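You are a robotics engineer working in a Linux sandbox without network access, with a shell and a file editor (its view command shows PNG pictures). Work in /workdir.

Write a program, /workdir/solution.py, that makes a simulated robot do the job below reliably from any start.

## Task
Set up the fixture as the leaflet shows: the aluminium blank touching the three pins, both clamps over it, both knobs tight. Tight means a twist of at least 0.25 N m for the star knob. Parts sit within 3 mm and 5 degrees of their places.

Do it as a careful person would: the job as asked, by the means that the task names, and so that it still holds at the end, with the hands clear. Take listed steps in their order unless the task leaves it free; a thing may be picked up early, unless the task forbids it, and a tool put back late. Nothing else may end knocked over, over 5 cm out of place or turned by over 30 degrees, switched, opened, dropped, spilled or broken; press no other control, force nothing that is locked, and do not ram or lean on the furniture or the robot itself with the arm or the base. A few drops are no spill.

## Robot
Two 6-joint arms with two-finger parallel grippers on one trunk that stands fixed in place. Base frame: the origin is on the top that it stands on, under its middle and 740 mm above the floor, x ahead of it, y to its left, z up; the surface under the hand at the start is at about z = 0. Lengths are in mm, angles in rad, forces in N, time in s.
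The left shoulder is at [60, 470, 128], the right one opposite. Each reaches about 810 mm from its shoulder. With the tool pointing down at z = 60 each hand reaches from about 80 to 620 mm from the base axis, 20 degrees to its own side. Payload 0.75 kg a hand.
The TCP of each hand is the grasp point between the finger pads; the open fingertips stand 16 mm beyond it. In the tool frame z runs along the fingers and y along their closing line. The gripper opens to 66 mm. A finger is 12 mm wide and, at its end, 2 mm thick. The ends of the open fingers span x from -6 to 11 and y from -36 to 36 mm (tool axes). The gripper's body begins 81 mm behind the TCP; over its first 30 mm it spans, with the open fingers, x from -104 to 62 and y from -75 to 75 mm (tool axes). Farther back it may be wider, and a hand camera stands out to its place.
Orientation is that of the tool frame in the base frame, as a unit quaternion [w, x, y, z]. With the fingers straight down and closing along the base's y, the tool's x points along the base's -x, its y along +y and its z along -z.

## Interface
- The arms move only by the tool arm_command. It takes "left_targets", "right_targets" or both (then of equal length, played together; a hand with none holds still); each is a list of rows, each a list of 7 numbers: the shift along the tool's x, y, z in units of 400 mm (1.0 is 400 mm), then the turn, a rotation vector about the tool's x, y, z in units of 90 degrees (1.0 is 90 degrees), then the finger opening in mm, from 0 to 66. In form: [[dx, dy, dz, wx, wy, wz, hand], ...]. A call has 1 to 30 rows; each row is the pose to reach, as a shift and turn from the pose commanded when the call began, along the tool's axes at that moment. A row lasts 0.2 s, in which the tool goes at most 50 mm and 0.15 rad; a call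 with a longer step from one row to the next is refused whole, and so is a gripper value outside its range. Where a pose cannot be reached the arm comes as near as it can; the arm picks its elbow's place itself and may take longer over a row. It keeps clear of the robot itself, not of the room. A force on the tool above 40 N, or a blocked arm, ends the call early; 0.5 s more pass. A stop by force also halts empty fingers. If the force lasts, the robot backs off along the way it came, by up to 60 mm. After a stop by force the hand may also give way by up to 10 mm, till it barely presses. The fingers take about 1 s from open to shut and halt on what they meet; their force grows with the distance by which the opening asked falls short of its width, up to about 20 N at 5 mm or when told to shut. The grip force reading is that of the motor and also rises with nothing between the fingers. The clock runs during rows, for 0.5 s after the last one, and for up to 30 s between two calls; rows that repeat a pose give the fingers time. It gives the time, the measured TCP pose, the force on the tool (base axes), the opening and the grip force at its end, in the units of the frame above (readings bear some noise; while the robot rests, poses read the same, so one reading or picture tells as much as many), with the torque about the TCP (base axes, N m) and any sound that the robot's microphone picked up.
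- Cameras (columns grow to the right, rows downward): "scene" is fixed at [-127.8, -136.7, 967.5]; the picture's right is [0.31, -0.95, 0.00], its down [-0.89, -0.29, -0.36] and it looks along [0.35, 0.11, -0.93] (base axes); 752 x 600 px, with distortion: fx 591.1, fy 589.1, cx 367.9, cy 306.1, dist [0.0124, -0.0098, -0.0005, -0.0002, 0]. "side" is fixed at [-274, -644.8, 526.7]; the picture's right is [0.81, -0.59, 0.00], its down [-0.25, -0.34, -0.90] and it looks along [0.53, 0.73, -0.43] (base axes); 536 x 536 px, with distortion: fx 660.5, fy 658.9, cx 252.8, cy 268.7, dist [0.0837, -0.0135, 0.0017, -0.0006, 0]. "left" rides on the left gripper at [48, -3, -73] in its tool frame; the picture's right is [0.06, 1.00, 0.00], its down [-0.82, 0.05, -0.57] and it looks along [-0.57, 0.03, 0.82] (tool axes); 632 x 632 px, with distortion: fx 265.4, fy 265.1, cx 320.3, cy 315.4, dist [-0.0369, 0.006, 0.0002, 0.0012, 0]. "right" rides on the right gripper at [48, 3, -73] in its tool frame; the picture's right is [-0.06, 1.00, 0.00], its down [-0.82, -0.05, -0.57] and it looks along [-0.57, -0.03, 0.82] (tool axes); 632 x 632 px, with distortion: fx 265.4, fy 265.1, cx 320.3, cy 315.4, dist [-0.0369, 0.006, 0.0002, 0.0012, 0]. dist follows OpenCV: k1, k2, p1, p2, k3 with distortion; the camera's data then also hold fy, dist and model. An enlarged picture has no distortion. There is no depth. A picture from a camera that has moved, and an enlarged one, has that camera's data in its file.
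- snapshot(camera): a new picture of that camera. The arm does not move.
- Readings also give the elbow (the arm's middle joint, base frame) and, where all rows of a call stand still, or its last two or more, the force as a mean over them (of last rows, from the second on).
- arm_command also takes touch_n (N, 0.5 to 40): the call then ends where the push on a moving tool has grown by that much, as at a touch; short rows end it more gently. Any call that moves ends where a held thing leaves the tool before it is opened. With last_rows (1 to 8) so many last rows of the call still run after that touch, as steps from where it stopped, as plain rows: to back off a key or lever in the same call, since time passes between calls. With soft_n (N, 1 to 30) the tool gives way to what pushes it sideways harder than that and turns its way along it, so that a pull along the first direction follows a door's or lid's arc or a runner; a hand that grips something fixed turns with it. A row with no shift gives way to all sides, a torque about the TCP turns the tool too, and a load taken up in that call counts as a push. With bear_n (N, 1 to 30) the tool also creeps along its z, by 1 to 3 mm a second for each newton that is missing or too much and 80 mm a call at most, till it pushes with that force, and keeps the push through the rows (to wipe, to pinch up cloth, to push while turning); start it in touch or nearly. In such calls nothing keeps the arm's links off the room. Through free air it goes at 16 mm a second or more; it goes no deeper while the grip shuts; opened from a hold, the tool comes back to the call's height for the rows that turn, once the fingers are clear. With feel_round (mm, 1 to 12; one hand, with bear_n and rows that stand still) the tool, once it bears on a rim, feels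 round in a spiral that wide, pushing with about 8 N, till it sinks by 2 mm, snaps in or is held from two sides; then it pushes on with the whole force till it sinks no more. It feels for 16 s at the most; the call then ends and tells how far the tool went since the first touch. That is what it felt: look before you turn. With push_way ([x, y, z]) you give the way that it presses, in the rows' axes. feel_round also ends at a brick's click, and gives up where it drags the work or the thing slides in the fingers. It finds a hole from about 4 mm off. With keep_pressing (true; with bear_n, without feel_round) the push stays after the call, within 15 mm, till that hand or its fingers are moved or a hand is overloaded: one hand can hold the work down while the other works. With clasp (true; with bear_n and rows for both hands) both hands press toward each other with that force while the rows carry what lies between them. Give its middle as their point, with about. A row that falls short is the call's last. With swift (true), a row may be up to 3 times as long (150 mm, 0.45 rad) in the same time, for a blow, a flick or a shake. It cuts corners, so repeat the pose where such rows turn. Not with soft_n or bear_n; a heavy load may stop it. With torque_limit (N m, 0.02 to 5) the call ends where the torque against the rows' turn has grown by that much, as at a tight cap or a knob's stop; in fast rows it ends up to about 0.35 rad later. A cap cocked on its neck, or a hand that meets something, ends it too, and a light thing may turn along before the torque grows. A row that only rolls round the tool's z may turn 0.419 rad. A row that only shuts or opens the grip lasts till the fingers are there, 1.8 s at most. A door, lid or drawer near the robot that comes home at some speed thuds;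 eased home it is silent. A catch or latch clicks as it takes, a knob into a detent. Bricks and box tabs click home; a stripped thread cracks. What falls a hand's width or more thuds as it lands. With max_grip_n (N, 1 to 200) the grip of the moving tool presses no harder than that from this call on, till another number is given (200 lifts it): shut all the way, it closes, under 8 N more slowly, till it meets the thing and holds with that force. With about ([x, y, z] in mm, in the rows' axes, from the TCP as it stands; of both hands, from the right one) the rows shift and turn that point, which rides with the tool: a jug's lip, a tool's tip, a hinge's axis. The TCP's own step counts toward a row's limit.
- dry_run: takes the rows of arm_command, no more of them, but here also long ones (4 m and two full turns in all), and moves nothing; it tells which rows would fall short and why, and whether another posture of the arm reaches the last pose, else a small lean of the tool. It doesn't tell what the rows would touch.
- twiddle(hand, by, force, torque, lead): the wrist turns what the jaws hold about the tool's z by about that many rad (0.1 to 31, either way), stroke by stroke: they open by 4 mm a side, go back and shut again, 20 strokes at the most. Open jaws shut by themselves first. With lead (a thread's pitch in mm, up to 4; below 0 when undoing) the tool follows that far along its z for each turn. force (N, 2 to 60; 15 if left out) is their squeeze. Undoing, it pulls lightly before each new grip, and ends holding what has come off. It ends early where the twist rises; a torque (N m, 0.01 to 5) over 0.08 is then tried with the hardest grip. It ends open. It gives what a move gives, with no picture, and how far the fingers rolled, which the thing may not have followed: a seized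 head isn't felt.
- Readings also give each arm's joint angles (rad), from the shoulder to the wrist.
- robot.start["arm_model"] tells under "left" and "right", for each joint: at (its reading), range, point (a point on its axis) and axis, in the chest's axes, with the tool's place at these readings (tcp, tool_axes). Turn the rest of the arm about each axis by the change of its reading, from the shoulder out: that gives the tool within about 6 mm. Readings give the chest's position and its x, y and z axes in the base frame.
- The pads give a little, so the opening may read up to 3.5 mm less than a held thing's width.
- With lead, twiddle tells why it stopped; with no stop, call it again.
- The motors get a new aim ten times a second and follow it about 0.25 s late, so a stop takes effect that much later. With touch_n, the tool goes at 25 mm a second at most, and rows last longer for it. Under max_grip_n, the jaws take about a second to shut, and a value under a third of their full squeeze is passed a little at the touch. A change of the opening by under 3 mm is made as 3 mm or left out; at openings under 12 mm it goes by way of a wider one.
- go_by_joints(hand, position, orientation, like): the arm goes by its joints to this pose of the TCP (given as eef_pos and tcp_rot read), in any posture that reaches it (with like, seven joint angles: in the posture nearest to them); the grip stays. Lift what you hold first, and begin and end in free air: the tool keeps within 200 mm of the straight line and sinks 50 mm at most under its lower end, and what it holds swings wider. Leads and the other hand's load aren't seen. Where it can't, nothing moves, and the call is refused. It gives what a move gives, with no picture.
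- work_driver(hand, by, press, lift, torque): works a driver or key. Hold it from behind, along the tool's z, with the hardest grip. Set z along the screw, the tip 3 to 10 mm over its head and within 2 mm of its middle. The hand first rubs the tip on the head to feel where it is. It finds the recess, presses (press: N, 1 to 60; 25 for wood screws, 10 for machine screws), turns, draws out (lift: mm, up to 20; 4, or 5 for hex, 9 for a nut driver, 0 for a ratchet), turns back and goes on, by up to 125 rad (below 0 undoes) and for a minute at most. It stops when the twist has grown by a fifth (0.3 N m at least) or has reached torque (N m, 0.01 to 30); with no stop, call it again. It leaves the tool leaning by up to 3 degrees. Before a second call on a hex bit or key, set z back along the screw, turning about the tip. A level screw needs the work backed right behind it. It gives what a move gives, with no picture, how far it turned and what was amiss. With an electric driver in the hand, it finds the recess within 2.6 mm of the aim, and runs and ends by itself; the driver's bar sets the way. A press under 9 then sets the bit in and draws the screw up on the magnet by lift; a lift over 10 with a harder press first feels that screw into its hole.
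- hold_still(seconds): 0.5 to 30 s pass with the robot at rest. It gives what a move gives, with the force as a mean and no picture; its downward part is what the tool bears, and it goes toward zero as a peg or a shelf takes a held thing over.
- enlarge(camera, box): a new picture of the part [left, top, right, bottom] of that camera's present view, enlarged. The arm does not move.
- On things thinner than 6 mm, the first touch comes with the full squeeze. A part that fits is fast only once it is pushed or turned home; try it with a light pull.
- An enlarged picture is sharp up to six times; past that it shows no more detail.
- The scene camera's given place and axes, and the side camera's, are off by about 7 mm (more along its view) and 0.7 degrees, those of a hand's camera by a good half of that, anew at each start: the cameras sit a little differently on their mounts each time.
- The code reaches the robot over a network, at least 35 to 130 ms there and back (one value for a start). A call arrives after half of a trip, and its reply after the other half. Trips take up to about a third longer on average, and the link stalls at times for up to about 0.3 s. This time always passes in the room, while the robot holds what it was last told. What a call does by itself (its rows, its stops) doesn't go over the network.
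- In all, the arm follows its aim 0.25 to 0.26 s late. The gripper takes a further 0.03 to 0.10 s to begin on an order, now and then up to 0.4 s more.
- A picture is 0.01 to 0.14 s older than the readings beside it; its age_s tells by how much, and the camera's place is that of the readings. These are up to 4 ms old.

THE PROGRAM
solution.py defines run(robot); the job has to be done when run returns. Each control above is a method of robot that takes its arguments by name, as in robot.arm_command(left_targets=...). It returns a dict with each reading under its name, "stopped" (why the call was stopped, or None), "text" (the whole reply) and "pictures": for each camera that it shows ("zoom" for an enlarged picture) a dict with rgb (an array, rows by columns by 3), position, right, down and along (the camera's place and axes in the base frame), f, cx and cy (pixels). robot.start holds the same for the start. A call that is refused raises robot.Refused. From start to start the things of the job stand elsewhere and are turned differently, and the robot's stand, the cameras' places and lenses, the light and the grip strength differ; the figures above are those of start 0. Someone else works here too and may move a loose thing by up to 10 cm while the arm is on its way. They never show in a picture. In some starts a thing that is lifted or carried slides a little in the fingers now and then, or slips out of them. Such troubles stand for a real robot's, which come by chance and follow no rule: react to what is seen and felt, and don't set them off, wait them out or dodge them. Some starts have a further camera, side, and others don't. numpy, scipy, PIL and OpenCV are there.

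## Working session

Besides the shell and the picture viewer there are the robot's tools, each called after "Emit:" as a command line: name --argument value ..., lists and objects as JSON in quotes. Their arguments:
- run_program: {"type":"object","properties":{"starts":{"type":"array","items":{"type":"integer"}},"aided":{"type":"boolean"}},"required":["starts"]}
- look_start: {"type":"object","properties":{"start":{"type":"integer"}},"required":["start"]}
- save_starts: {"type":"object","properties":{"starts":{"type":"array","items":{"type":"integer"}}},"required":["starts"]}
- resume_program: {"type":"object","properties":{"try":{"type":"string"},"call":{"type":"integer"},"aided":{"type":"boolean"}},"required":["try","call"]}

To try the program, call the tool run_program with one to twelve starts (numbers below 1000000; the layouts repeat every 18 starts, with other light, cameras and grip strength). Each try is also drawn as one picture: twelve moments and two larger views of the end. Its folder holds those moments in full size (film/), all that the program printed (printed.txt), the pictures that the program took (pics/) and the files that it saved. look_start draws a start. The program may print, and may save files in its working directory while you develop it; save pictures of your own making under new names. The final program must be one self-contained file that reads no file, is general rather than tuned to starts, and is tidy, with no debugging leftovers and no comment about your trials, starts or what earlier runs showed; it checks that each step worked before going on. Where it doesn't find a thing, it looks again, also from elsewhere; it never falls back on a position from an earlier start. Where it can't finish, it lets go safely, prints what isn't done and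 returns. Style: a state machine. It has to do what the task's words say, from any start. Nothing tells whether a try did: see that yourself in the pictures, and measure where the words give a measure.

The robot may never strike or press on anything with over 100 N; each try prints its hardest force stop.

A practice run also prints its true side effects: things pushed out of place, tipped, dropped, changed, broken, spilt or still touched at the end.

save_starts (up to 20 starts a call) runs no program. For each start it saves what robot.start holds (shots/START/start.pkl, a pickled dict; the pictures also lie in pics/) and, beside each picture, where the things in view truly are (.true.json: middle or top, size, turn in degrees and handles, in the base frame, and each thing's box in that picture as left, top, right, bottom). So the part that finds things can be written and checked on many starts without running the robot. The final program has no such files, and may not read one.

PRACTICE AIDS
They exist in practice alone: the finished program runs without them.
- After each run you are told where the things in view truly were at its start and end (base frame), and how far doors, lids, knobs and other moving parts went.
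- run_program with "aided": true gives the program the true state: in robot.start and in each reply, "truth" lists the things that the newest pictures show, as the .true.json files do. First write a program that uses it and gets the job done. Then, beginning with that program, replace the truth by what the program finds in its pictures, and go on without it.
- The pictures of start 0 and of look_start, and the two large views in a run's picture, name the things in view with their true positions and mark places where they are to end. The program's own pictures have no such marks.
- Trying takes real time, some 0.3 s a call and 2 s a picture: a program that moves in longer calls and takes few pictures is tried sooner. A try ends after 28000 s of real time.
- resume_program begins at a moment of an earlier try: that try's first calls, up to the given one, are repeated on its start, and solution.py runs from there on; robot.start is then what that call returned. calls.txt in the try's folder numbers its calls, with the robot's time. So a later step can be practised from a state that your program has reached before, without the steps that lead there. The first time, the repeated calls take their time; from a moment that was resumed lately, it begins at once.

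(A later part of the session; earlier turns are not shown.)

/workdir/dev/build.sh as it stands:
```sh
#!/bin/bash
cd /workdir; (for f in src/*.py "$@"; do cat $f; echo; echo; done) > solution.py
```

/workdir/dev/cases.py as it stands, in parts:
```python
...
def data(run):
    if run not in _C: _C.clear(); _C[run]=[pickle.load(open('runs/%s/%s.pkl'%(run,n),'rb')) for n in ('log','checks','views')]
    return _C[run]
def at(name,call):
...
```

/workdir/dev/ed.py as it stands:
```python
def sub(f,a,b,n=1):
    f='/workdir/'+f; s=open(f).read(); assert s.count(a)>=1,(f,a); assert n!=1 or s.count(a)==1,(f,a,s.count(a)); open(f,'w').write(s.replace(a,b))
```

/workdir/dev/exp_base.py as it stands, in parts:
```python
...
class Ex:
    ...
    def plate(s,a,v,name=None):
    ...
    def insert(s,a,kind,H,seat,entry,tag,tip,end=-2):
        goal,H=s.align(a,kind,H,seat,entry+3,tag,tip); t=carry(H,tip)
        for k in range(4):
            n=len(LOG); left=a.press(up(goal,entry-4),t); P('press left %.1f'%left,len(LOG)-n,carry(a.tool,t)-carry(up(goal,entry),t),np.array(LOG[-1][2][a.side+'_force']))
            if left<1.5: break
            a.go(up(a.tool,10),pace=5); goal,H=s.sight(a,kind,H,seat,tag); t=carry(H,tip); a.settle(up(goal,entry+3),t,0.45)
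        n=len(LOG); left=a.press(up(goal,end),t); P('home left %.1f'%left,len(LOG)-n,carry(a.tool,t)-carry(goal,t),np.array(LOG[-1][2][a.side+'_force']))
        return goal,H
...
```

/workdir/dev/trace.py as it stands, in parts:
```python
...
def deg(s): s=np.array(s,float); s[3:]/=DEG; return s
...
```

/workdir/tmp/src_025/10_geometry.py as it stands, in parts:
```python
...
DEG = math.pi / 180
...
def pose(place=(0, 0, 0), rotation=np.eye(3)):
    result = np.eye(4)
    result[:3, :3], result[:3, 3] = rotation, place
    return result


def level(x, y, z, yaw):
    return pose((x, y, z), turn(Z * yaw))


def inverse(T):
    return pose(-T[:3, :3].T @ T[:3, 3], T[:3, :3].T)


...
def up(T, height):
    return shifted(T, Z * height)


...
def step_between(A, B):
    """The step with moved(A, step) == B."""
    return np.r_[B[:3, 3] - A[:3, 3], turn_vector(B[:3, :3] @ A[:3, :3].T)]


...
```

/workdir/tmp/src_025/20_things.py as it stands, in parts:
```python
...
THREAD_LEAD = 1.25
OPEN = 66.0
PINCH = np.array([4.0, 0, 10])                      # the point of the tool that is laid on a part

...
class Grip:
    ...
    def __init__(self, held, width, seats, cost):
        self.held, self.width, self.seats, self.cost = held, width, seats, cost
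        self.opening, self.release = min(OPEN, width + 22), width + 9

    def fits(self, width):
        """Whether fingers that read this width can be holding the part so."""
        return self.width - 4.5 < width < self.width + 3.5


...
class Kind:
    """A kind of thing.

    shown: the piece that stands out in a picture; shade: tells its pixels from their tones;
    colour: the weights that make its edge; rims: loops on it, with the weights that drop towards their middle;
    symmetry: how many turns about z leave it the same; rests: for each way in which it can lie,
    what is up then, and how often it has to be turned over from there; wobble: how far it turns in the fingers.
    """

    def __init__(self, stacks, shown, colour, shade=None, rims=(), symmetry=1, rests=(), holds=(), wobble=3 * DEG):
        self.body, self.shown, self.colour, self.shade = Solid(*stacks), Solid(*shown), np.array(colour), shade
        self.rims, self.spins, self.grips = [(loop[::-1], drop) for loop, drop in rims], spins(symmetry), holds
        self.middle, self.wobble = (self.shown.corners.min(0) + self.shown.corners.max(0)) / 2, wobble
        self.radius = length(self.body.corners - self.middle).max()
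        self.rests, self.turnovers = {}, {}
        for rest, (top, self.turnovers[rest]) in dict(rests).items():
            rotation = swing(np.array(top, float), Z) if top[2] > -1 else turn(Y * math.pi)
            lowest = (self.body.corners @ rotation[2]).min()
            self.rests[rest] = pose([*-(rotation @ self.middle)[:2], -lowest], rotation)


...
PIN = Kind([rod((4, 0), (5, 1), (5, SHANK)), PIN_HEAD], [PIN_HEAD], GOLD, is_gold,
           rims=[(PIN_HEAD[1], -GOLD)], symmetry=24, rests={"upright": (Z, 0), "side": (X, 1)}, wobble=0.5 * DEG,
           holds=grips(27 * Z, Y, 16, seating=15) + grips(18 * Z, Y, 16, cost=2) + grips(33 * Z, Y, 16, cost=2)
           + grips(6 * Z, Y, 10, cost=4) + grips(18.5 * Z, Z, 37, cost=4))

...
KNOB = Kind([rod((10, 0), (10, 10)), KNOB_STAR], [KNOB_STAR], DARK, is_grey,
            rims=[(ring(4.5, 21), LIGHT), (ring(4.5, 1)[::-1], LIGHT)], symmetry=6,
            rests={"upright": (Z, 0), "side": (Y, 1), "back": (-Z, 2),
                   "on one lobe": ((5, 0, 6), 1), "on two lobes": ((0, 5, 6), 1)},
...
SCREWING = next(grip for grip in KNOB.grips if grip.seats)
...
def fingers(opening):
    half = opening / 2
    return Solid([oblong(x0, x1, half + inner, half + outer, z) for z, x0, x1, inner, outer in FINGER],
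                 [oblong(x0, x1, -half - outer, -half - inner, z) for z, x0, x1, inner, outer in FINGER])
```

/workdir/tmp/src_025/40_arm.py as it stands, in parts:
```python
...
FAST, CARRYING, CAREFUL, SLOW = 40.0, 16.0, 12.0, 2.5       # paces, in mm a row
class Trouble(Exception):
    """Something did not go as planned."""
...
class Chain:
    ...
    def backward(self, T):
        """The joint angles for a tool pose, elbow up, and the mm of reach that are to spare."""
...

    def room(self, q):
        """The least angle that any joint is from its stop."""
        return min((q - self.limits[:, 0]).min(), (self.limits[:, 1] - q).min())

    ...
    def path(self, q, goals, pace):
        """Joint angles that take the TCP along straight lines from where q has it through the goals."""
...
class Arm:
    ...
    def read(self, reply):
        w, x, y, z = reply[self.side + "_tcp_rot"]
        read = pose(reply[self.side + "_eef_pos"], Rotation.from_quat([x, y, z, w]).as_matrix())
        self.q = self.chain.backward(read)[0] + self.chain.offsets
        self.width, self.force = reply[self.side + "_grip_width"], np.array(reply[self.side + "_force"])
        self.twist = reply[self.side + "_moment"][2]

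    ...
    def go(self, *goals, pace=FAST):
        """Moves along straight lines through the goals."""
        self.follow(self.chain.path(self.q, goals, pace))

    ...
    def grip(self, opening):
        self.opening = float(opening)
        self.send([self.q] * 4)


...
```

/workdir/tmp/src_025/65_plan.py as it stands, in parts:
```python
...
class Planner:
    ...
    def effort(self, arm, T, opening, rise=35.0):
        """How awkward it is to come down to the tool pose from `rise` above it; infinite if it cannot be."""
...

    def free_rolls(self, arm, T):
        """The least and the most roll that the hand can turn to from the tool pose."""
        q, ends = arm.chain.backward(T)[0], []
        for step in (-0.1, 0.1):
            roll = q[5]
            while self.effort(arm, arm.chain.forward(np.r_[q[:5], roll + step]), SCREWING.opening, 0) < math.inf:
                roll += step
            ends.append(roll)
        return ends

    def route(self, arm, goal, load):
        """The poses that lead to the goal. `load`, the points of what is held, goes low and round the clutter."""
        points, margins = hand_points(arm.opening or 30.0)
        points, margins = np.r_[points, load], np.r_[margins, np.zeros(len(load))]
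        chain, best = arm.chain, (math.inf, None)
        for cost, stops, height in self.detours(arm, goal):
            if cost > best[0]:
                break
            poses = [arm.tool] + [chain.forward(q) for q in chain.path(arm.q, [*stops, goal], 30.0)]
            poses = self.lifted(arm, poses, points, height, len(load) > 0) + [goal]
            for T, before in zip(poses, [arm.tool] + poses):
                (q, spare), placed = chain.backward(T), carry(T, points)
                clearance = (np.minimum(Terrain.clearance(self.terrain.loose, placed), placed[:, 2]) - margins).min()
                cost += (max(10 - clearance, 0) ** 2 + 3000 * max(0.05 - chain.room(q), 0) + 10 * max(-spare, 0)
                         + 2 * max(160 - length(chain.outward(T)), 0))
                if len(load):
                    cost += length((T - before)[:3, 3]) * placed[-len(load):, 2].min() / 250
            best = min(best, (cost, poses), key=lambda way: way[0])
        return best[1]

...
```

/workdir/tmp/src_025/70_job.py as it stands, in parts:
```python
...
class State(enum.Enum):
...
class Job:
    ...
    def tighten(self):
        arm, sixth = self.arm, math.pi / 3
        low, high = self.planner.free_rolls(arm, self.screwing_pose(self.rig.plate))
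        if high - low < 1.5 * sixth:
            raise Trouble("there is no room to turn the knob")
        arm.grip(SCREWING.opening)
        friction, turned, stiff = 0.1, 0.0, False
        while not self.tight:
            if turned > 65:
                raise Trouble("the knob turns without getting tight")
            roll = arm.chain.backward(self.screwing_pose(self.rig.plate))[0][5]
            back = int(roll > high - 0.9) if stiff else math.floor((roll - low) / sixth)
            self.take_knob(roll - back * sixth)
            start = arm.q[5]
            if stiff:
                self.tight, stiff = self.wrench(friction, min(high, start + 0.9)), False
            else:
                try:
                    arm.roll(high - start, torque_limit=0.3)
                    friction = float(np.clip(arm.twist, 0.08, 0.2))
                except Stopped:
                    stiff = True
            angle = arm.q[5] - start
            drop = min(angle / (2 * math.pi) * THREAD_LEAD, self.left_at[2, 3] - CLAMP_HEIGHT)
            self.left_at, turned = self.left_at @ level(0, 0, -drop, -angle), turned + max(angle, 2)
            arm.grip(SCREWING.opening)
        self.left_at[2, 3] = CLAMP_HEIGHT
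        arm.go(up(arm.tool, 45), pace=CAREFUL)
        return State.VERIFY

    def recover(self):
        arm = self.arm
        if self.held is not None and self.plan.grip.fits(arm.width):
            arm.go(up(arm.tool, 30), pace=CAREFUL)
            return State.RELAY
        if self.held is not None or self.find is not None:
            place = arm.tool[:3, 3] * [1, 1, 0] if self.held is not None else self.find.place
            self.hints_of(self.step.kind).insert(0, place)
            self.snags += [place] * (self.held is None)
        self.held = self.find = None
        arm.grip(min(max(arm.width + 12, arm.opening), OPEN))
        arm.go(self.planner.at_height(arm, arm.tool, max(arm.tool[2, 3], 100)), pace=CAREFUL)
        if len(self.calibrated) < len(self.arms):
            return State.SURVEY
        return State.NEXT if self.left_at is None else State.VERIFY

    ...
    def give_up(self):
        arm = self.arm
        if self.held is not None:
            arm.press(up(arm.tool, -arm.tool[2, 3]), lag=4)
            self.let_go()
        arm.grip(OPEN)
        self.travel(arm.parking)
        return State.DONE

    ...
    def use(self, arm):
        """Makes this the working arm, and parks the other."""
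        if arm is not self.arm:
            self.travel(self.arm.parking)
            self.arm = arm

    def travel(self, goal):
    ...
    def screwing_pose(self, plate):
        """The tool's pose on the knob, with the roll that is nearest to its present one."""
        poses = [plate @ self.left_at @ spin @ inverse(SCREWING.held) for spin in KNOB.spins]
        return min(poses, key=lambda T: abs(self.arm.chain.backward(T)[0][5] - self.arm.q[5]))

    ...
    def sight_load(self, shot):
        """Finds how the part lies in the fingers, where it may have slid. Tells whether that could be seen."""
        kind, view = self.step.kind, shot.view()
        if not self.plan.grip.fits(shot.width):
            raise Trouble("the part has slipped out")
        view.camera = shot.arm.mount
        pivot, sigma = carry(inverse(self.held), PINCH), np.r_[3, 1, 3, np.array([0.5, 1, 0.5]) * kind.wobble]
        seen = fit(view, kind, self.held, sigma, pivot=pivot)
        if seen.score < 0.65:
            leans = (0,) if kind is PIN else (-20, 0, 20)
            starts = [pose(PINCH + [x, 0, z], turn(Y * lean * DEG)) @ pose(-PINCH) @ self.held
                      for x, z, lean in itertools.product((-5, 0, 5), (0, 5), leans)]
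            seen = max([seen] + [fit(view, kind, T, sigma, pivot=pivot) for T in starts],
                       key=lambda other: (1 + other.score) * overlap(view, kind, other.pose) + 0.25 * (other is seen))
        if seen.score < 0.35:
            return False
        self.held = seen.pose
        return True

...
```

View /workdir/tmp/a.png

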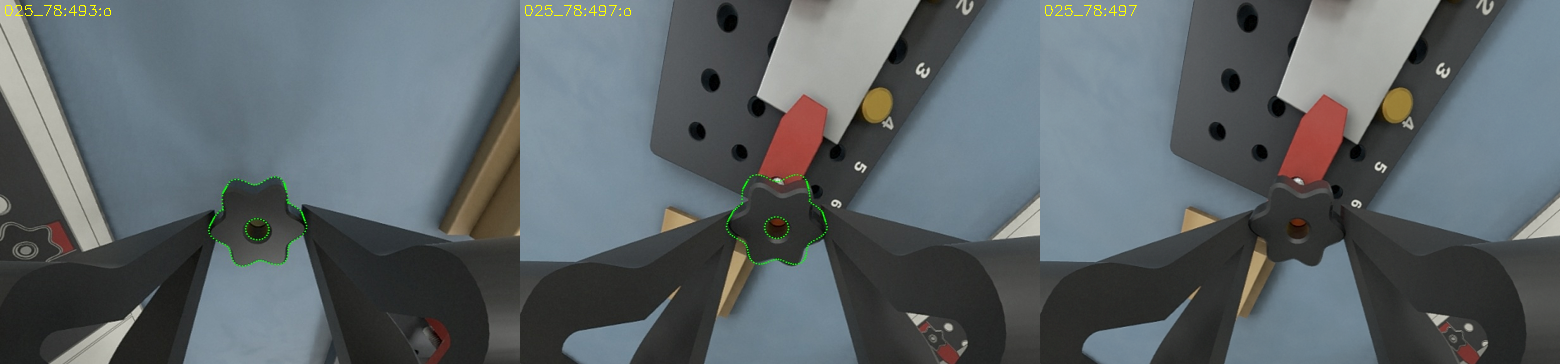

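```bash
cd /workdir && python3 - <<'E'
import sys; sys.path.insert(0,'dev')
from ed import sub
f='src/20_things.py'
sub(f,'''what is up then, and how often it has to be turned over from there; wobble: how far it turns in the fingers.''','''what is up then, and how often it has to be turned over from there; wobble: the degrees that it may turn
    in the fingers, about the tool's axes.''')
sub(f,'''    def __init__(self, stacks, shown, colour, shade=None, rims=(), symmetry=1, rests=(), holds=(), wobble=3 * DEG):
''','''    def __init__(self, stacks, shown, colour, shade=None, rims=(), symmetry=1, rests=(), holds=(),
                 wobble=(1.5, 3, 1.5)):
''')
sub(f,'''/ 2, wobble
''','''/ 2, np.array(wobble) * DEG
''')
sub(f,'''rests={"upright": (Z, 0), "side": (X, 1)}, wobble=0.5 * DEG,
''','''rests={"upright": (Z, 0), "side": (X, 1)},
           wobble=(0.25, 0.5, 0.25),
''')
sub(f,'''LIGHT)], symmetry=6,
''','''LIGHT)], symmetry=6, wobble=(1.5, 3, 8),
''')
sub(f,'''OPEN = 66.0
''','''OPEN, EMPTY = 66.0, 5.0                             # fingers that shut to less hold nothing
''')
f='src/70_job.py'
sub(f,'''np.r_[3, 1, 3, np.array([0.5, 1, 0.5]) * kind.wobble]''','''np.r_[3, 1, 3, kind.wobble]''')
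sub(f,'''        if not self.plan.grip.fits(shot.width):
            raise Trouble("the part has slipped out")
''','''        if shot.width < EMPTY:
            raise Trouble("the part has slipped out")
''')
sub(f,'''        if self.held is not None and self.plan.grip.fits(arm.width):
            arm.go(up(arm.tool, 30), pace=CAREFUL)
            return State.RELAY
''','''        if self.held is not None:
            arm.grip(0)
            if arm.width > EMPTY:
                arm.go(up(arm.tool, 30), pace=CAREFUL)
                return State.RELAY
''')
sub(f,'''        arm, sixth = self.arm, math.pi / 3
        low, high = self.planner.free_rolls(arm, self.screwing_pose(self.rig.plate))
        if high - low < 1.5 * sixth:
            raise Trouble("there is no room to turn the knob")
        arm.grip(SCREWING.opening)
''','''        sixth, on_knob = math.pi / 3, self.rig.plate @ self.left_at @ inverse(SCREWING.held)
        rolls = {arm: self.planner.free_rolls(arm, on_knob) for arm in self.arms}
        arm = max(self.arms, key=lambda arm: (min(np.ptp(rolls[arm]), 3 * sixth), arm is self.arm))
        low, high = rolls[arm]
        if high - low < 1.5 * sixth:
            raise Trouble("there is no room to turn the knob")
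        self.use(arm)
        arm.grip(SCREWING.opening)
        self.travel(up(arm.chain.rolled(on_knob, low + sixth / 2), 45))
''')
f='src/40_arm.py'
sub(f,'''    def room(self, q):''','''    def rolled(self, T, roll):
        """The tool pose with the last joint at that angle."""
        return T @ level(0, 0, 0, roll - self.backward(T)[0][5])

    def room(self, q):''')
f='src/65_plan.py'
s=open(f).read(); a=s.index('    def free_rolls'); b=s.index('    def route')
s=s[:a]+'''    def free_rolls(self, arm, T):
        """The least and the most roll of the widest range that the hand can turn through at the tool pose."""
        def free(roll):
            return self.effort(arm, arm.chain.rolled(T, roll), SCREWING.opening, 20) < math.inf

        runs = [list(run) for is_free, run in itertools.groupby(np.arange(*arm.chain.limits[5], 0.1), free) if is_free]
        return max(((run[0], run[-1]) for run in runs), key=np.ptp, default=(0, 0))

'''+s[b:]
open(f,'w').write(s)
E
python3 - <<'E'
exec(open('/workdir/dev/cases.py').read())
J,s,v=at('025_79',674); arm=J.arm
print(arm.chain.limits[5], J.left_at[:3,3])
T=J.rig.plate@J.left_at@inverse(SCREWING.held)
for a in J.arms: print(a.side,J.planner.free_rolls(a,T),a.chain.backward(T),a.chain.backward(a.chain.rolled(T,1.0)))
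J,s,v=at('025_78',497); h=J.held; print(J.sight_load(s),deg(step_between(h,J.held)),FITS[-1][3].score,[round(f[3].score,2) for f in FITS])
# all tighten places in 025
for d in sorted(glob.glob('runs/025*')):
    run=d[5:]; out=[]
    for c in [c[0] for c in data(run)[1] if c[1]=='tighten'][:2]:
        J,s,v=at(run,c+1); T=J.rig.plate@J.left_at@inverse(SCREWING.held)
        out.append((J.arm.side,[tuple(np.round(J.planner.free_rolls(a,T),1).tolist()) for a in J.arms]))
    print(run,out)
E
```

```text
[-3.05  3.05] [75.   15.   38.48]
left (np.float64(-2.85433), np.float64(2.8456700000000055)) (array([ 1.05,  0.39,  1.52, -0.02,  1.2 ,  2.26]), np.float64(129.0764375225702)) (array([ 1.05,  0.39,  1.52, -0.02,  1.2 ,  1.  ]), np.float64(129.0526153922455))
right (0, 0) (array([ 1.21,  1.11,  0.24, -0.07,  1.77, -1.74]), np.float64(-4.501524078927332)) (array([ 1.21,  1.11,  0.24, -0.06,  1.77,  1.  ]), np.float64(-4.5953358693642485))
True [ 0.23  0.05  0.7  -0.33  0.76 10.47] 0.06521739130434782 [0.64, 0.31, 0.24, 0.32, 0.42, 0.38, 0.27, 0.51, 0.64, 0.34, 0.47, 0.64, 0.29, 0.14, 0.43, 0.2, 0.07, 0.08, 0.07]
025_start72 [('right', [(-2.9, 2.8), (-2.9, 2.8)]), ('right', [(-2.9, 2.8), (-2.9, 2.8)])]
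025_start73 [('right', [(-2.9, 2.8), (-2.9, 2.8)]), ('right', [(-2.9, 2.8), (-2.9, 2.8)])]
025_start78 [('left', [(-2.9, 2.8), (-2.9, 2.8)]), ('right', [(-2.9, 2.8), (-2.9, 2.8)])]
025_start79 [('left', [(-2.9, 2.8), (0, 0)]), ('right', [(-2.9, 2.8), (0, 0)])]
025_start81 [('right', [(-2.9, 2.8), (-2.9, 2.8)]), ('right', [(-2.9, 2.8), (-2.9, 2.8)])]
025_start82 [('right', [(0, 0), (-2.9, 2.8)]), ('right', [(-2.9, 2.8), (-2.9, 2.8)])]
025_start84 [('right', [(0, 0), (-2.9, 2.8)]), ('right', [(-2.9, 2.8), (-2.9, 2.8)])]
025_start86 [('right', [(0, 0), (-2.9, 2.8)]), ('right', [(-2.9, 2.8), (-2.9, 2.8)])]
025_start88 [('left', [(-2.9, 2.8), (0, 0)]), ('left', [(-2.9, 2.8), (-2.9, 2.8)])]
025_start89 [('right', [(-2.9, 2.8), (-2.9, 2.8)]), ('right', [(0, 0), (-2.9, 2.8)])]
```

```bash
cd /workdir && for d in runs/0{1[4-9],2[0-35]}_*; do [ -f $d/out.txt ] && awk -v d=${d#runs/} '/== /{step=$4" "$5" "$6; st=$3} /STOPPED.*left the tool/{print d, $1, st, step}' $d/out.txt; done | awk '{print}' | column -c 200; ls -d runs/0{1[4-9],2[0-35]}_* | wc -l
```

```text
65bash: column: command not found
```

```bash
cd /workdir && for d in runs/0{1[4-9],2[0-35]}_*; do [ -f $d/out.txt ] && awk -v d=${d#runs/} '/== /{step=$4" "$5" "$6; st=$3} /STOPPED.*left the tool/{print d, $1, st, step}' $d/out.txt; done | paste - - -
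```

```text
017_start13 [120] SEAT pin in A4	018_start14 [538] GRASP pin in A2	020_start14 [434] RELAY clamp on D3
020_start7 [157] SEAT pin in B1	021_start14 [90] SEAT pin in A2	021_start17 [64] SEAT pin in A2
022_start28 [322] RELAY clamp on B6	022_start28 [345] GRASP clamp on B6	023_start39 [362] SEAT clamp on B6
023_start43 [208] SEAT blank against the	023_start48 [207] GRASP blank against the	023_start48 [235] SEAT blank against the
025_start79 [209] SEAT blank against the	025_start86 [261] SEAT blank against the	
```

```bash
cd /workdir && dev/build.sh dev/trace.py && python3 -c "import ast;ast.parse(open('solution.py').read())" && rm -rf tmp/src_026 && cp -r src tmp/src_026; df -h /workdir | tail -n 1
```

```text
/dev/vda        252G   11G   71G  13% /
```

Emit:
run_program --starts '[97,74,75,76,77,80,83,85,87,90]'

```text
start 97: the program ran to its end; ended at 1106 s after 733 calls; force stops 0; side effects: none; picture: runs/026_start97/film.png
truly, at the start (base frame, mm): fixture plate middle [363.0, 76.0, 32.0], turned 170.0 degrees; locating pin middle [190.0, 314.0, 19.0], turned -108.0 degrees; locating pin middle [433.0, 224.0, 19.0], turned -82.0 degrees; locating pin middle [421.0, 274.0, 19.0], turned 108.0 degrees; aluminium blank middle [338.0, 290.0, 10.0], turned -63.0 degrees; strap clamp middle [135.0, 129.0, 7.0], turned 174.0 degrees; strap clamp middle [346.0, -177.0, 12.0], turned -89.0 degrees; star knob middle [323.0, -211.0, 11.0], turned -179.0 degrees; star knob middle [369.0, -268.0, 11.0], turned -158.0 degrees; clamp rest middle [362.0, -109.0, 14.0], turned -75.0 degrees; pin rack middle [248.0, 260.0, 9.0], turned -90.0 degrees; fixture leaflet middle [623.0, -2.0, 133.0], turned -92.0 degrees; brass thumb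 nut middle [328.0, 480.0, 8.0], turned -90.0 degrees; flanged bush middle [248.0, 480.0, 11.0], turned -90.0 degrees; brass thumb nut middle [338.0, 545.0, 8.0], turned -90.0 degrees
truly, at the end (base frame, mm): fixture plate middle [363.0, 76.0, 32.0], turned 170.0 degrees; locating pin middle [434.0, 48.0, 22.0], turned -105.0 degrees; locating pin middle [340.0, 34.0, 22.0], turned -157.0 degrees; locating pin middle [399.0, 23.0, 22.0], turned 1.0 degrees; aluminium blank middle [374.0, 62.0, 26.0], turned -11.0 degrees; strap clamp middle [385.0, 107.0, 32.0], turned 170.0 degrees; strap clamp middle [298.0, 72.0, 32.0], turned -101.0 degrees; star knob middle [287.0, 75.0, 59.0], turned 126.0 degrees; star knob middle [386.0, 118.0, 59.0], turned 11.0 degrees; flanged bush middle [248.0, 480.0, 11.0], turned -90.0 degrees; brass thumb nut middle [328.0, 480.0, 8.0], turned -90.0 degrees; steel roller middle [228.0, 561.0, 20.0], turned -90.0 degrees; brass thumb nut middle [338.0, 545.0, 8.0], turned -90.0 degrees; steel roller middle [268.0, 633.0, 20.0], turned -90.0 degrees; brass thumb nut middle [338.0, 610.0, 8.0], turned -90.0 degrees; steel roller middle [228.0, 633.0, 20.0], turned -90.0 degrees

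start 74: the program ran to its end; ended at 1061 s after 676 calls; force stops 0; side effects: none; picture: runs/026_start74/film.png
truly, at the start (base frame, mm): fixture plate middle [370.0, -39.0, 32.0], turned 104.0 degrees; locating pin middle [172.0, 156.0, 19.0], turned 101.0 degrees; locating pin middle [132.0, 25.0, 19.0], turned -175.0 degrees; locating pin middle [118.0, 244.0, 19.0], turned 41.0 degrees; aluminium blank middle [341.0, 185.0, 10.0], turned 76.0 degrees; strap clamp middle [122.0, -92.0, 7.0], turned -177.0 degrees; strap clamp middle [87.0, -173.0, 7.0], turned 68.0 degrees; star knob middle [221.0, -49.0, 11.0], turned -100.0 degrees; star knob middle [405.0, -383.0, 11.0], turned 38.0 degrees; pin rack middle [248.0, 160.0, 9.0], turned -90.0 degrees; clamp rest middle [275.0, -245.0, 14.0], turned -90.0 degrees; fixture leaflet middle [601.0, 30.0, 133.0], turned -96.0 degrees; flanged bush middle [248.0, 380.0, 11.0], turned -90.0 degrees; brass thumb nut middle [328.0, 380.0, 8.0], turned -90.0 degrees
truly, at the end (base frame, mm): fixture plate middle [368.0, -42.0, 32.0], turned 102.0 degrees; locating pin middle [370.0, -118.0, 22.0], turned -40.0 degrees; locating pin middle [334.0, -95.0, 22.0], turned 100.0 degrees; locating pin middle [321.0, -37.0, 22.0], turned -44.0 degrees; aluminium blank middle [360.0, -57.0, 26.0], turned 103.0 degrees; strap clamp middle [404.0, -48.0, 32.0], turned 102.0 degrees; strap clamp middle [339.0, 17.0, 32.0], turned -168.0 degrees; star knob middle [337.0, 28.0, 59.0], turned 60.0 degrees; star knob middle [415.0, -47.0, 59.0], turned 3.0 degrees; steel roller middle [268.0, 461.0, 20.0], turned -90.0 degrees; steel roller middle [268.0, 497.0, 20.0], turned -90.0 degrees; steel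 roller middle [228.0, 461.0, 20.0], turned -90.0 degrees; steel roller middle [228.0, 497.0, 20.0], turned -90.0 degrees; steel roller middle [268.0, 533.0, 20.0], turned -90.0 degrees; steel roller middle [228.0, 533.0, 20.0], turned -90.0 degrees; brass thumb nut middle [338.0, 445.0, 8.0], turned -90.0 degrees

start 75: the program ran to its end; ended at 946 s after 613 calls; force stops 0; side effects: none; picture: runs/026_start75/film.png
truly, at the start (base frame, mm): fixture plate middle [243.0, -62.0, 32.0], turned -174.0 degrees; locating pin middle [297.0, 112.0, 19.0], turned -20.0 degrees; locating pin middle [192.0, 145.0, 19.0], turned -39.0 degrees; locating pin middle [309.0, 54.0, 19.0], turned -157.0 degrees; aluminium blank middle [397.0, 159.0, 10.0], turned 77.0 degrees; strap clamp middle [361.0, -275.0, 7.0], turned 68.0 degrees; strap clamp middle [154.0, -223.0, 12.0], turned 77.0 degrees; star knob middle [432.0, -95.0, 11.0], turned 104.0 degrees; star knob middle [441.0, -211.0, 11.0], turned -84.0 degrees; pin rack middle [248.0, 160.0, 9.0], turned -90.0 degrees; fixture leaflet middle [591.0, -137.0, 133.0], turned -86.0 degrees; clamp rest middle [201.0, -233.0, 14.0], turned -116.0 degrees; brass thumb nut middle [328.0, 380.0, 8.0], turned -90.0 degrees; flanged bush middle [248.0, 380.0, 11.0], turned -90.0 degrees; brass thumb nut middle [338.0, 445.0, 8.0], turned -90.0 degrees; steel roller middle [228.0, 461.0, 20.0], turned -90.0 degrees
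truly, at the end (base frame, mm): fixture plate middle [243.0, -62.0, 32.0], turned -174.0 degrees; locating pin middle [292.0, -102.0, 22.0], turned -74.0 degrees; locating pin middle [319.0, -69.0, 22.0], turned -61.0 degrees; locating pin middle [233.0, -109.0, 22.0], turned 75.0 degrees; aluminium blank middle [257.0, -72.0, 26.0], turned -174.0 degrees; strap clamp middle [255.0, -27.0, 32.0], turned -174.0 degrees; strap clamp middle [181.0, -83.0, 32.0], turned -83.0 degrees; star knob middle [253.0, -16.0, 59.0], turned 60.0 degrees; star knob middle [170.0, -85.0, 59.0], turned -55.0 degrees; steel roller middle [268.0, 461.0, 20.0], turned -90.0 degrees; steel roller middle [228.0, 461.0, 20.0], turned -90.0 degrees; roller board middle [248.0, 515.0, 8.0], turned -90.0 degrees; brass thumb nut middle [338.0, 445.0, 8.0], turned -90.0 degrees; flanged bush middle [248.0, 380.0, 11.0], turned -90.0 degrees; brass thumb nut middle [328.0, 380.0, 8.0], turned -90.0 degrees; clamp rest middle [201.0, -233.0, 14.0], turned -116.0 degrees

start 76: the program ran to its end; ended at 919 s after 622 calls; force stops 0; side effects: none; picture: runs/026_start76/film.png
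truly, at the start (base frame, mm): fixture plate middle [317.0, -2.0, 32.0], turned -19.0 degrees; locating pin middle [148.0, 183.0, 19.0], turned 11.0 degrees; locating pin middle [150.0, -9.0, 19.0], turned -97.0 degrees; locating pin middle [134.0, 108.0, 19.0], turned -15.0 degrees; aluminium blank middle [368.0, 261.0, 10.0], turned -130.0 degrees; strap clamp middle [123.0, -86.0, 7.0], turned -162.0 degrees; strap clamp middle [185.0, -353.0, 7.0], turned 164.0 degrees; star knob middle [302.0, -292.0, 11.0], turned 158.0 degrees; star knob middle [394.0, -162.0, 11.0], turned -80.0 degrees; clamp rest middle [275.0, -195.0, 14.0], turned -90.0 degrees; fixture leaflet middle [571.0, -7.0, 133.0], turned -87.0 degrees; pin rack middle [248.0, 210.0, 9.0], turned -90.0 degrees; flanged bush middle [248.0, 430.0, 11.0], turned -90.0 degrees
truly, at the end (base frame, mm): fixture plate middle [317.0, -2.0, 32.0], turned -19.0 degrees; locating pin middle [251.0, 36.0, 22.0], turned -142.0 degrees; locating pin middle [289.0, 55.0, 22.0], turned -142.0 degrees; locating pin middle [346.0, 36.0, 22.0], turned 128.0 degrees; aluminium blank middle [308.0, 13.0, 26.0], turned 161.0 degrees; strap clamp middle [382.0, -9.0, 32.0], turned 71.0 degrees; strap clamp middle [292.0, -29.0, 32.0], turned -19.0 degrees; star knob middle [393.0, -12.0, 59.0], turned -54.0 degrees; star knob middle [288.0, -40.0, 59.0], turned -32.0 degrees; steel roller middle [268.0, 511.0, 20.0], turned -90.0 degrees; steel roller middle [228.0, 511.0, 20.0], turned -90.0 degrees; steel roller middle [268.0, 547.0, 20.0], turned -90.0 degrees; flanged bush middle [248.0, 430.0, 11.0], turned -90.0 degrees; steel roller middle [228.0, 547.0, 20.0], turned -90.0 degrees; brass thumb nut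 middle [338.0, 495.0, 8.0], turned -90.0 degrees; brass thumb nut middle [328.0, 430.0, 8.0], turned -90.0 degrees

start 77: the program ran to its end; ended at 861 s after 543 calls; force stops 0; side effects: none; picture: runs/026_start77/film.png
truly, at the start (base frame, mm): fixture plate middle [223.0, -57.0, 32.0], turned -43.0 degrees; locating pin middle [250.0, 237.0, 19.0], turned -115.0 degrees; locating pin middle [259.0, 142.0, 19.0], turned 137.0 degrees; locating pin middle [279.0, 200.0, 19.0], turned 8.0 degrees; aluminium blank middle [365.0, 181.0, 10.0], turned -168.0 degrees; strap clamp middle [371.0, -401.0, 7.0], turned -2.0 degrees; strap clamp middle [149.0, -274.0, 11.0], turned -113.0 degrees; star knob middle [404.0, -187.0, 11.0], turned 103.0 degrees; star knob middle [357.0, -274.0, 11.0], turned 17.0 degrees; fixture leaflet middle [573.0, -18.0, 133.0], turned -93.0 degrees; pin rack middle [198.0, 160.0, 9.0], turned -90.0 degrees; clamp rest middle [225.0, -245.0, 14.0], turned -90.0 degrees; brass thumb nut middle [278.0, 380.0, 8.0], turned -90.0 degrees; flanged bush middle [198.0, 380.0, 11.0], turned -90.0 degrees; brass thumb nut middle [288.0, 445.0, 8.0], turned -90.0 degrees
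truly, at the end (base frame, mm): fixture plate middle [223.0, -57.0, 32.0], turned -43.0 degrees; locating pin middle [265.0, -34.0, 22.0], turned -76.0 degrees; locating pin middle [221.0, 7.0, 22.0], turned -166.0 degrees; locating pin middle [178.0, 5.0, 22.0], turned -160.0 degrees; aluminium blank middle [221.0, -40.0, 26.0], turned -43.0 degrees; strap clamp middle [189.0, -71.0, 32.0], turned -42.0 degrees; strap clamp middle [280.0, -89.0, 32.0], turned 47.0 degrees; star knob middle [288.0, -97.0, 59.0], turned -74.0 degrees; star knob middle [182.0, -80.0, 59.0], turned 99.0 degrees; steel roller middle [218.0, 461.0, 20.0], turned -90.0 degrees; steel roller middle [218.0, 497.0, 20.0], turned -90.0 degrees; brass thumb nut middle [288.0, 445.0, 8.0], turned -90.0 degrees; brass thumb nut middle [288.0, 510.0, 8.0], turned -90.0 degrees; steel roller middle [218.0, 533.0, 20.0], turned -90.0 degrees; steel roller middle [178.0, 461.0, 20.0], turned -90.0 degrees; steel roller middle [178.0, 497.0, 20.0], turned -90.0 degrees

start 80: the program ran to its end; ended at 752 s after 500 calls; force stops 0; side effects: none; picture: runs/026_start80/film.png
truly, at the start (base frame, mm): fixture plate middle [270.0, -11.0, 32.0], turned 175.0 degrees; locating pin middle [206.0, 341.0, 19.0], turned 174.0 degrees; locating pin middle [151.0, 254.0, 19.0], turned -67.0 degrees; locating pin middle [471.0, -28.0, 19.0], turned -86.0 degrees; aluminium blank middle [348.0, 218.0, 10.0], turned -55.0 degrees; strap clamp middle [513.0, -264.0, 7.0], turned -54.0 degrees; strap clamp middle [399.0, -211.0, 7.0], turned -21.0 degrees; star knob middle [343.0, -374.0, 11.0], turned 0.0 degrees; star knob middle [125.0, -139.0, 11.0], turned 93.0 degrees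; clamp rest middle [275.0, -195.0, 14.0], turned -90.0 degrees; pin rack middle [248.0, 210.0, 9.0], turned -90.0 degrees; fixture leaflet middle [599.0, 89.0, 133.0], turned -88.0 degrees; brass thumb nut middle [328.0, 430.0, 8.0], turned -90.0 degrees; flanged bush middle [248.0, 430.0, 11.0], turned -90.0 degrees; brass thumb nut middle [338.0, 495.0, 8.0], turned -90.0 degrees; steel roller middle [228.0, 511.0, 20.0], turned -90.0 degrees
truly, at the end (base frame, mm): fixture plate middle [270.0, -11.0, 32.0], turned 175.0 degrees; locating pin middle [251.0, -54.0, 22.0], turned -76.0 degrees; locating pin middle [311.0, -59.0, 22.0], turned 37.0 degrees; locating pin middle [343.0, -32.0, 22.0], turned -95.0 degrees; aluminium blank middle [102.0, 140.0, 10.0], turned -29.0 degrees; strap clamp middle [513.0, -264.0, 7.0], turned -54.0 degrees; strap clamp middle [399.0, -211.0, 7.0], turned -21.0 degrees; star knob middle [343.0, -374.0, 11.0], turned 0.0 degrees; star knob middle [125.0, -139.0, 11.0], turned 93.0 degrees; steel roller middle [268.0, 511.0, 20.0], turned -90.0 degrees; steel roller middle [228.0, 511.0, 20.0], turned -90.0 degrees; flanged bush middle [248.0, 430.0, 11.0], turned -90.0 degrees; steel roller middle [268.0, 547.0, 20.0], turned -90.0 degrees; steel roller middle [228.0, 547.0, 20.0], turned -90.0 degrees; brass thumb nut middle [328.0, 430.0, 8.0], turned -90.0 degrees; brass thumb nut middle [338.0, 495.0, 8.0], turned -90.0 degrees
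Not done: blank against the pins (there is no room to put the part down)
Not done: clamp on D3
Not done: clamp on B6
Not done: knob tight on D3
Not done: knob tight on B6

start 83: the program ran to its end; ended at 815 s after 543 calls; force stops 0; side effects: none; picture: runs/026_start83/film.png
truly, at the start (base frame, mm): fixture plate middle [288.0, 50.0, 32.0], turned -90.0 degrees; locating pin middle [378.0, 221.0, 19.0], turned 102.0 degrees; locating pin middle [320.0, 190.0, 19.0], turned -100.0 degrees; locating pin middle [161.0, 93.0, 19.0], turned -1.0 degrees; aluminium blank middle [416.0, 343.0, 10.0], turned -131.0 degrees; strap clamp middle [445.0, 66.0, 7.0], turned -178.0 degrees; strap clamp middle [297.0, -346.0, 7.0], turned -146.0 degrees; star knob middle [382.0, -188.0, 11.0], turned -15.0 degrees; star knob middle [449.0, -12.0, 11.0], turned -42.0 degrees; clamp rest middle [275.0, -145.0, 14.0], turned -90.0 degrees; pin rack middle [248.0, 260.0, 9.0], turned -90.0 degrees; fixture leaflet middle [628.0, 25.0, 133.0], turned -90.0 degrees; brass thumb nut middle [328.0, 480.0, 8.0], turned -90.0 degrees; flanged bush middle [248.0, 480.0, 11.0], turned -90.0 degrees
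truly, at the end (base frame, mm): fixture plate middle [288.0, 50.0, 32.0], turned -90.0 degrees; locating pin middle [333.0, 95.0, 22.0], turned 125.0 degrees; locating pin middle [333.0, 35.0, 22.0], turned -22.0 degrees; locating pin middle [303.0, 125.0, 22.0], turned 82.0 degrees; aluminium blank middle [299.0, 63.0, 26.0], turned -90.0 degrees; strap clamp middle [254.0, 65.0, 32.0], turned -90.0 degrees; strap clamp middle [304.0, -14.0, 32.0], turned -1.0 degrees; star knob middle [243.0, 65.0, 59.0], turned 4.0 degrees; star knob middle [303.0, -25.0, 59.0], turned -135.0 degrees; flanged bush middle [248.0, 480.0, 11.0], turned -90.0 degrees; steel roller middle [268.0, 561.0, 20.0], turned -90.0 degrees; brass thumb nut middle [328.0, 480.0, 8.0], turned -90.0 degrees; steel roller middle [228.0, 561.0, 20.0], turned -90.0 degrees; brass thumb nut middle [338.0, 545.0, 8.0], turned -90.0 degrees; steel roller middle [268.0, 597.0, 20.0], turned -90.0 degrees; steel roller middle [228.0, 597.0, 20.0], turned -90.0 degrees

start 85: the program ran to its end; ended at 874 s after 551 calls; force stops 0; side effects: none; picture: runs/026_start85/film.png
truly, at the start (base frame, mm): fixture plate middle [288.0, -50.0, 32.0], turned -90.0 degrees; locating pin middle [164.0, 212.0, 19.0], turned 82.0 degrees; locating pin middle [422.0, 203.0, 19.0], turned -138.0 degrees; locating pin middle [403.0, 137.0, 19.0], turned 79.0 degrees; aluminium blank middle [318.0, 149.0, 10.0], turned -93.0 degrees; strap clamp middle [141.0, -80.0, 7.0], turned -161.0 degrees; strap clamp middle [450.0, -60.0, 7.0], turned -167.0 degrees; star knob middle [420.0, -367.0, 11.0], turned -49.0 degrees; star knob middle [372.0, -284.0, 11.0], turned -113.0 degrees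; pin rack middle [248.0, 160.0, 9.0], turned -90.0 degrees; clamp rest middle [275.0, -245.0, 14.0], turned -90.0 degrees; fixture leaflet middle [605.0, -60.0, 133.0], turned -97.0 degrees; brass thumb nut middle [328.0, 380.0, 8.0], turned -90.0 degrees; flanged bush middle [248.0, 380.0, 11.0], turned -90.0 degrees; brass thumb nut middle [338.0, 445.0, 8.0], turned -90.0 degrees; steel roller middle [268.0, 461.0, 20.0], turned -90.0 degrees
truly, at the end (base frame, mm): fixture plate middle [288.0, -50.0, 32.0], turned -90.0 degrees; locating pin middle [333.0, -65.0, 22.0], turned -175.0 degrees; locating pin middle [303.0, 25.0, 22.0], turned -34.0 degrees; locating pin middle [333.0, -5.0, 22.0], turned -146.0 degrees; aluminium blank middle [299.0, -36.0, 26.0], turned -90.0 degrees; strap clamp middle [304.0, -114.0, 32.0], turned -1.0 degrees; strap clamp middle [254.0, -34.0, 32.0], turned -90.0 degrees; star knob middle [243.0, -35.0, 59.0], turned 25.0 degrees; star knob middle [303.0, -125.0, 59.0], turned -159.0 degrees; steel roller middle [268.0, 461.0, 20.0], turned -90.0 degrees; steel roller middle [268.0, 497.0, 20.0], turned -90.0 degrees; steel roller middle [228.0, 461.0, 20.0], turned -90.0 degrees; steel roller middle [228.0, 497.0, 20.0], turned -90.0 degrees; brass thumb nut middle [338.0, 445.0, 8.0], turned -90.0 degrees; roller board middle [248.0, 515.0, 8.0], turned -90.0 degrees; flanged bush middle [248.0, 380.0, 11.0], turned -90.0 degrees

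start 87: the program ran to its end; ended at 871 s after 572 calls; force stops 0; side effects: none; picture: runs/026_start87/film.png
truly, at the start (base frame, mm): fixture plate middle [288.0, 50.0, 32.0], turned -90.0 degrees; locating pin middle [433.0, 195.0, 19.0], turned -91.0 degrees; locating pin middle [144.0, 231.0, 19.0], turned -130.0 degrees; locating pin middle [207.0, 378.0, 19.0], turned 34.0 degrees; aluminium blank middle [348.0, 296.0, 10.0], turned 107.0 degrees; strap clamp middle [432.0, 68.0, 7.0], turned 141.0 degrees; strap clamp middle [315.0, -246.0, 7.0], turned -34.0 degrees; star knob middle [443.0, -31.0, 11.0], turned -58.0 degrees; star knob middle [167.0, -149.0, 11.0], turned -165.0 degrees; clamp rest middle [275.0, -145.0, 14.0], turned -90.0 degrees; pin rack middle [248.0, 260.0, 9.0], turned -90.0 degrees; fixture leaflet middle [609.0, 10.0, 133.0], turned -92.0 degrees; brass thumb nut middle [328.0, 480.0, 8.0], turned -90.0 degrees; flanged bush middle [248.0, 480.0, 11.0], turned -90.0 degrees; brass thumb nut middle [338.0, 545.0, 8.0], turned -90.0 degrees; steel roller middle [268.0, 561.0, 20.0], turned -90.0 degrees
truly, at the end (base frame, mm): fixture plate middle [288.0, 50.0, 32.0], turned -90.0 degrees; locating pin middle [333.0, 95.0, 22.0], turned 12.0 degrees; locating pin middle [303.0, 125.0, 22.0], turned -21.0 degrees; locating pin middle [333.0, 35.0, 22.0], turned -112.0 degrees; aluminium blank middle [299.0, 63.0, 26.0], turned -90.0 degrees; strap clamp middle [255.0, 65.0, 32.0], turned -90.0 degrees; strap clamp middle [303.0, -13.0, 32.0], turned 0.0 degrees; star knob middle [243.0, 65.0, 59.0], turned -62.0 degrees; star knob middle [303.0, -25.0, 59.0], turned 151.0 degrees; flanged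 bush middle [248.0, 480.0, 11.0], turned -90.0 degrees; steel roller middle [268.0, 561.0, 20.0], turned -90.0 degrees; brass thumb nut middle [328.0, 480.0, 8.0], turned -90.0 degrees; steel roller middle [228.0, 561.0, 20.0], turned -90.0 degrees; brass thumb nut middle [338.0, 545.0, 8.0], turned -90.0 degrees; steel roller middle [268.0, 597.0, 20.0], turned -90.0 degrees; steel roller middle [228.0, 597.0, 20.0], turned -90.0 degrees

start 90: the program ran to its end; ended at 899 s after 579 calls; force stops 0; side effects: none; picture: runs/026_start90/film.png
truly, at the start (base frame, mm): fixture plate middle [238.0, 61.0, 32.0], turned -34.0 degrees; locating pin middle [200.0, 271.0, 19.0], turned 104.0 degrees; locating pin middle [485.0, 238.0, 19.0], turned 165.0 degrees; locating pin middle [440.0, 218.0, 19.0], turned 159.0 degrees; aluminium blank middle [423.0, 89.0, 10.0], turned -107.0 degrees; strap clamp middle [402.0, -211.0, 7.0], turned 86.0 degrees; strap clamp middle [128.0, -132.0, 7.0], turned -67.0 degrees; star knob middle [453.0, -90.0, 11.0], turned -30.0 degrees; star knob middle [320.0, -271.0, 11.0], turned 33.0 degrees; clamp rest middle [275.0, -145.0, 14.0], turned -90.0 degrees; pin rack middle [248.0, 260.0, 9.0], turned -90.0 degrees; fixture leaflet middle [608.0, 19.0, 133.0], turned -90.0 degrees; brass thumb nut middle [328.0, 480.0, 8.0], turned -90.0 degrees; flanged bush middle [248.0, 480.0, 11.0], turned -90.0 degrees
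truly, at the end (base frame, mm): fixture plate middle [238.0, 61.0, 32.0], turned -34.0 degrees; locating pin middle [184.0, 115.0, 22.0], turned -67.0 degrees; locating pin middle [276.0, 90.0, 22.0], turned -135.0 degrees; locating pin middle [226.0, 124.0, 22.0], turned -45.0 degrees; aluminium blank middle [233.0, 78.0, 26.0], turned 146.0 degrees; strap clamp middle [206.0, 42.0, 32.0], turned -33.0 degrees; strap clamp middle [299.0, 37.0, 32.0], turned 56.0 degrees; star knob middle [200.0, 32.0, 59.0], turned -67.0 degrees; star knob middle [309.0, 32.0, 59.0], turned 8.0 degrees; flanged bush middle [248.0, 480.0, 11.0], turned -90.0 degrees; steel roller middle [268.0, 561.0, 20.0], turned -90.0 degrees; brass thumb nut middle [328.0, 480.0, 8.0], turned -90.0 degrees; steel roller middle [228.0, 561.0, 20.0], turned -90.0 degrees; brass thumb nut middle [338.0, 545.0, 8.0], turned -90.0 degrees; steel roller middle [268.0, 597.0, 20.0], turned -90.0 degrees; steel roller middle [228.0, 597.0, 20.0], turned -90.0 degrees
```

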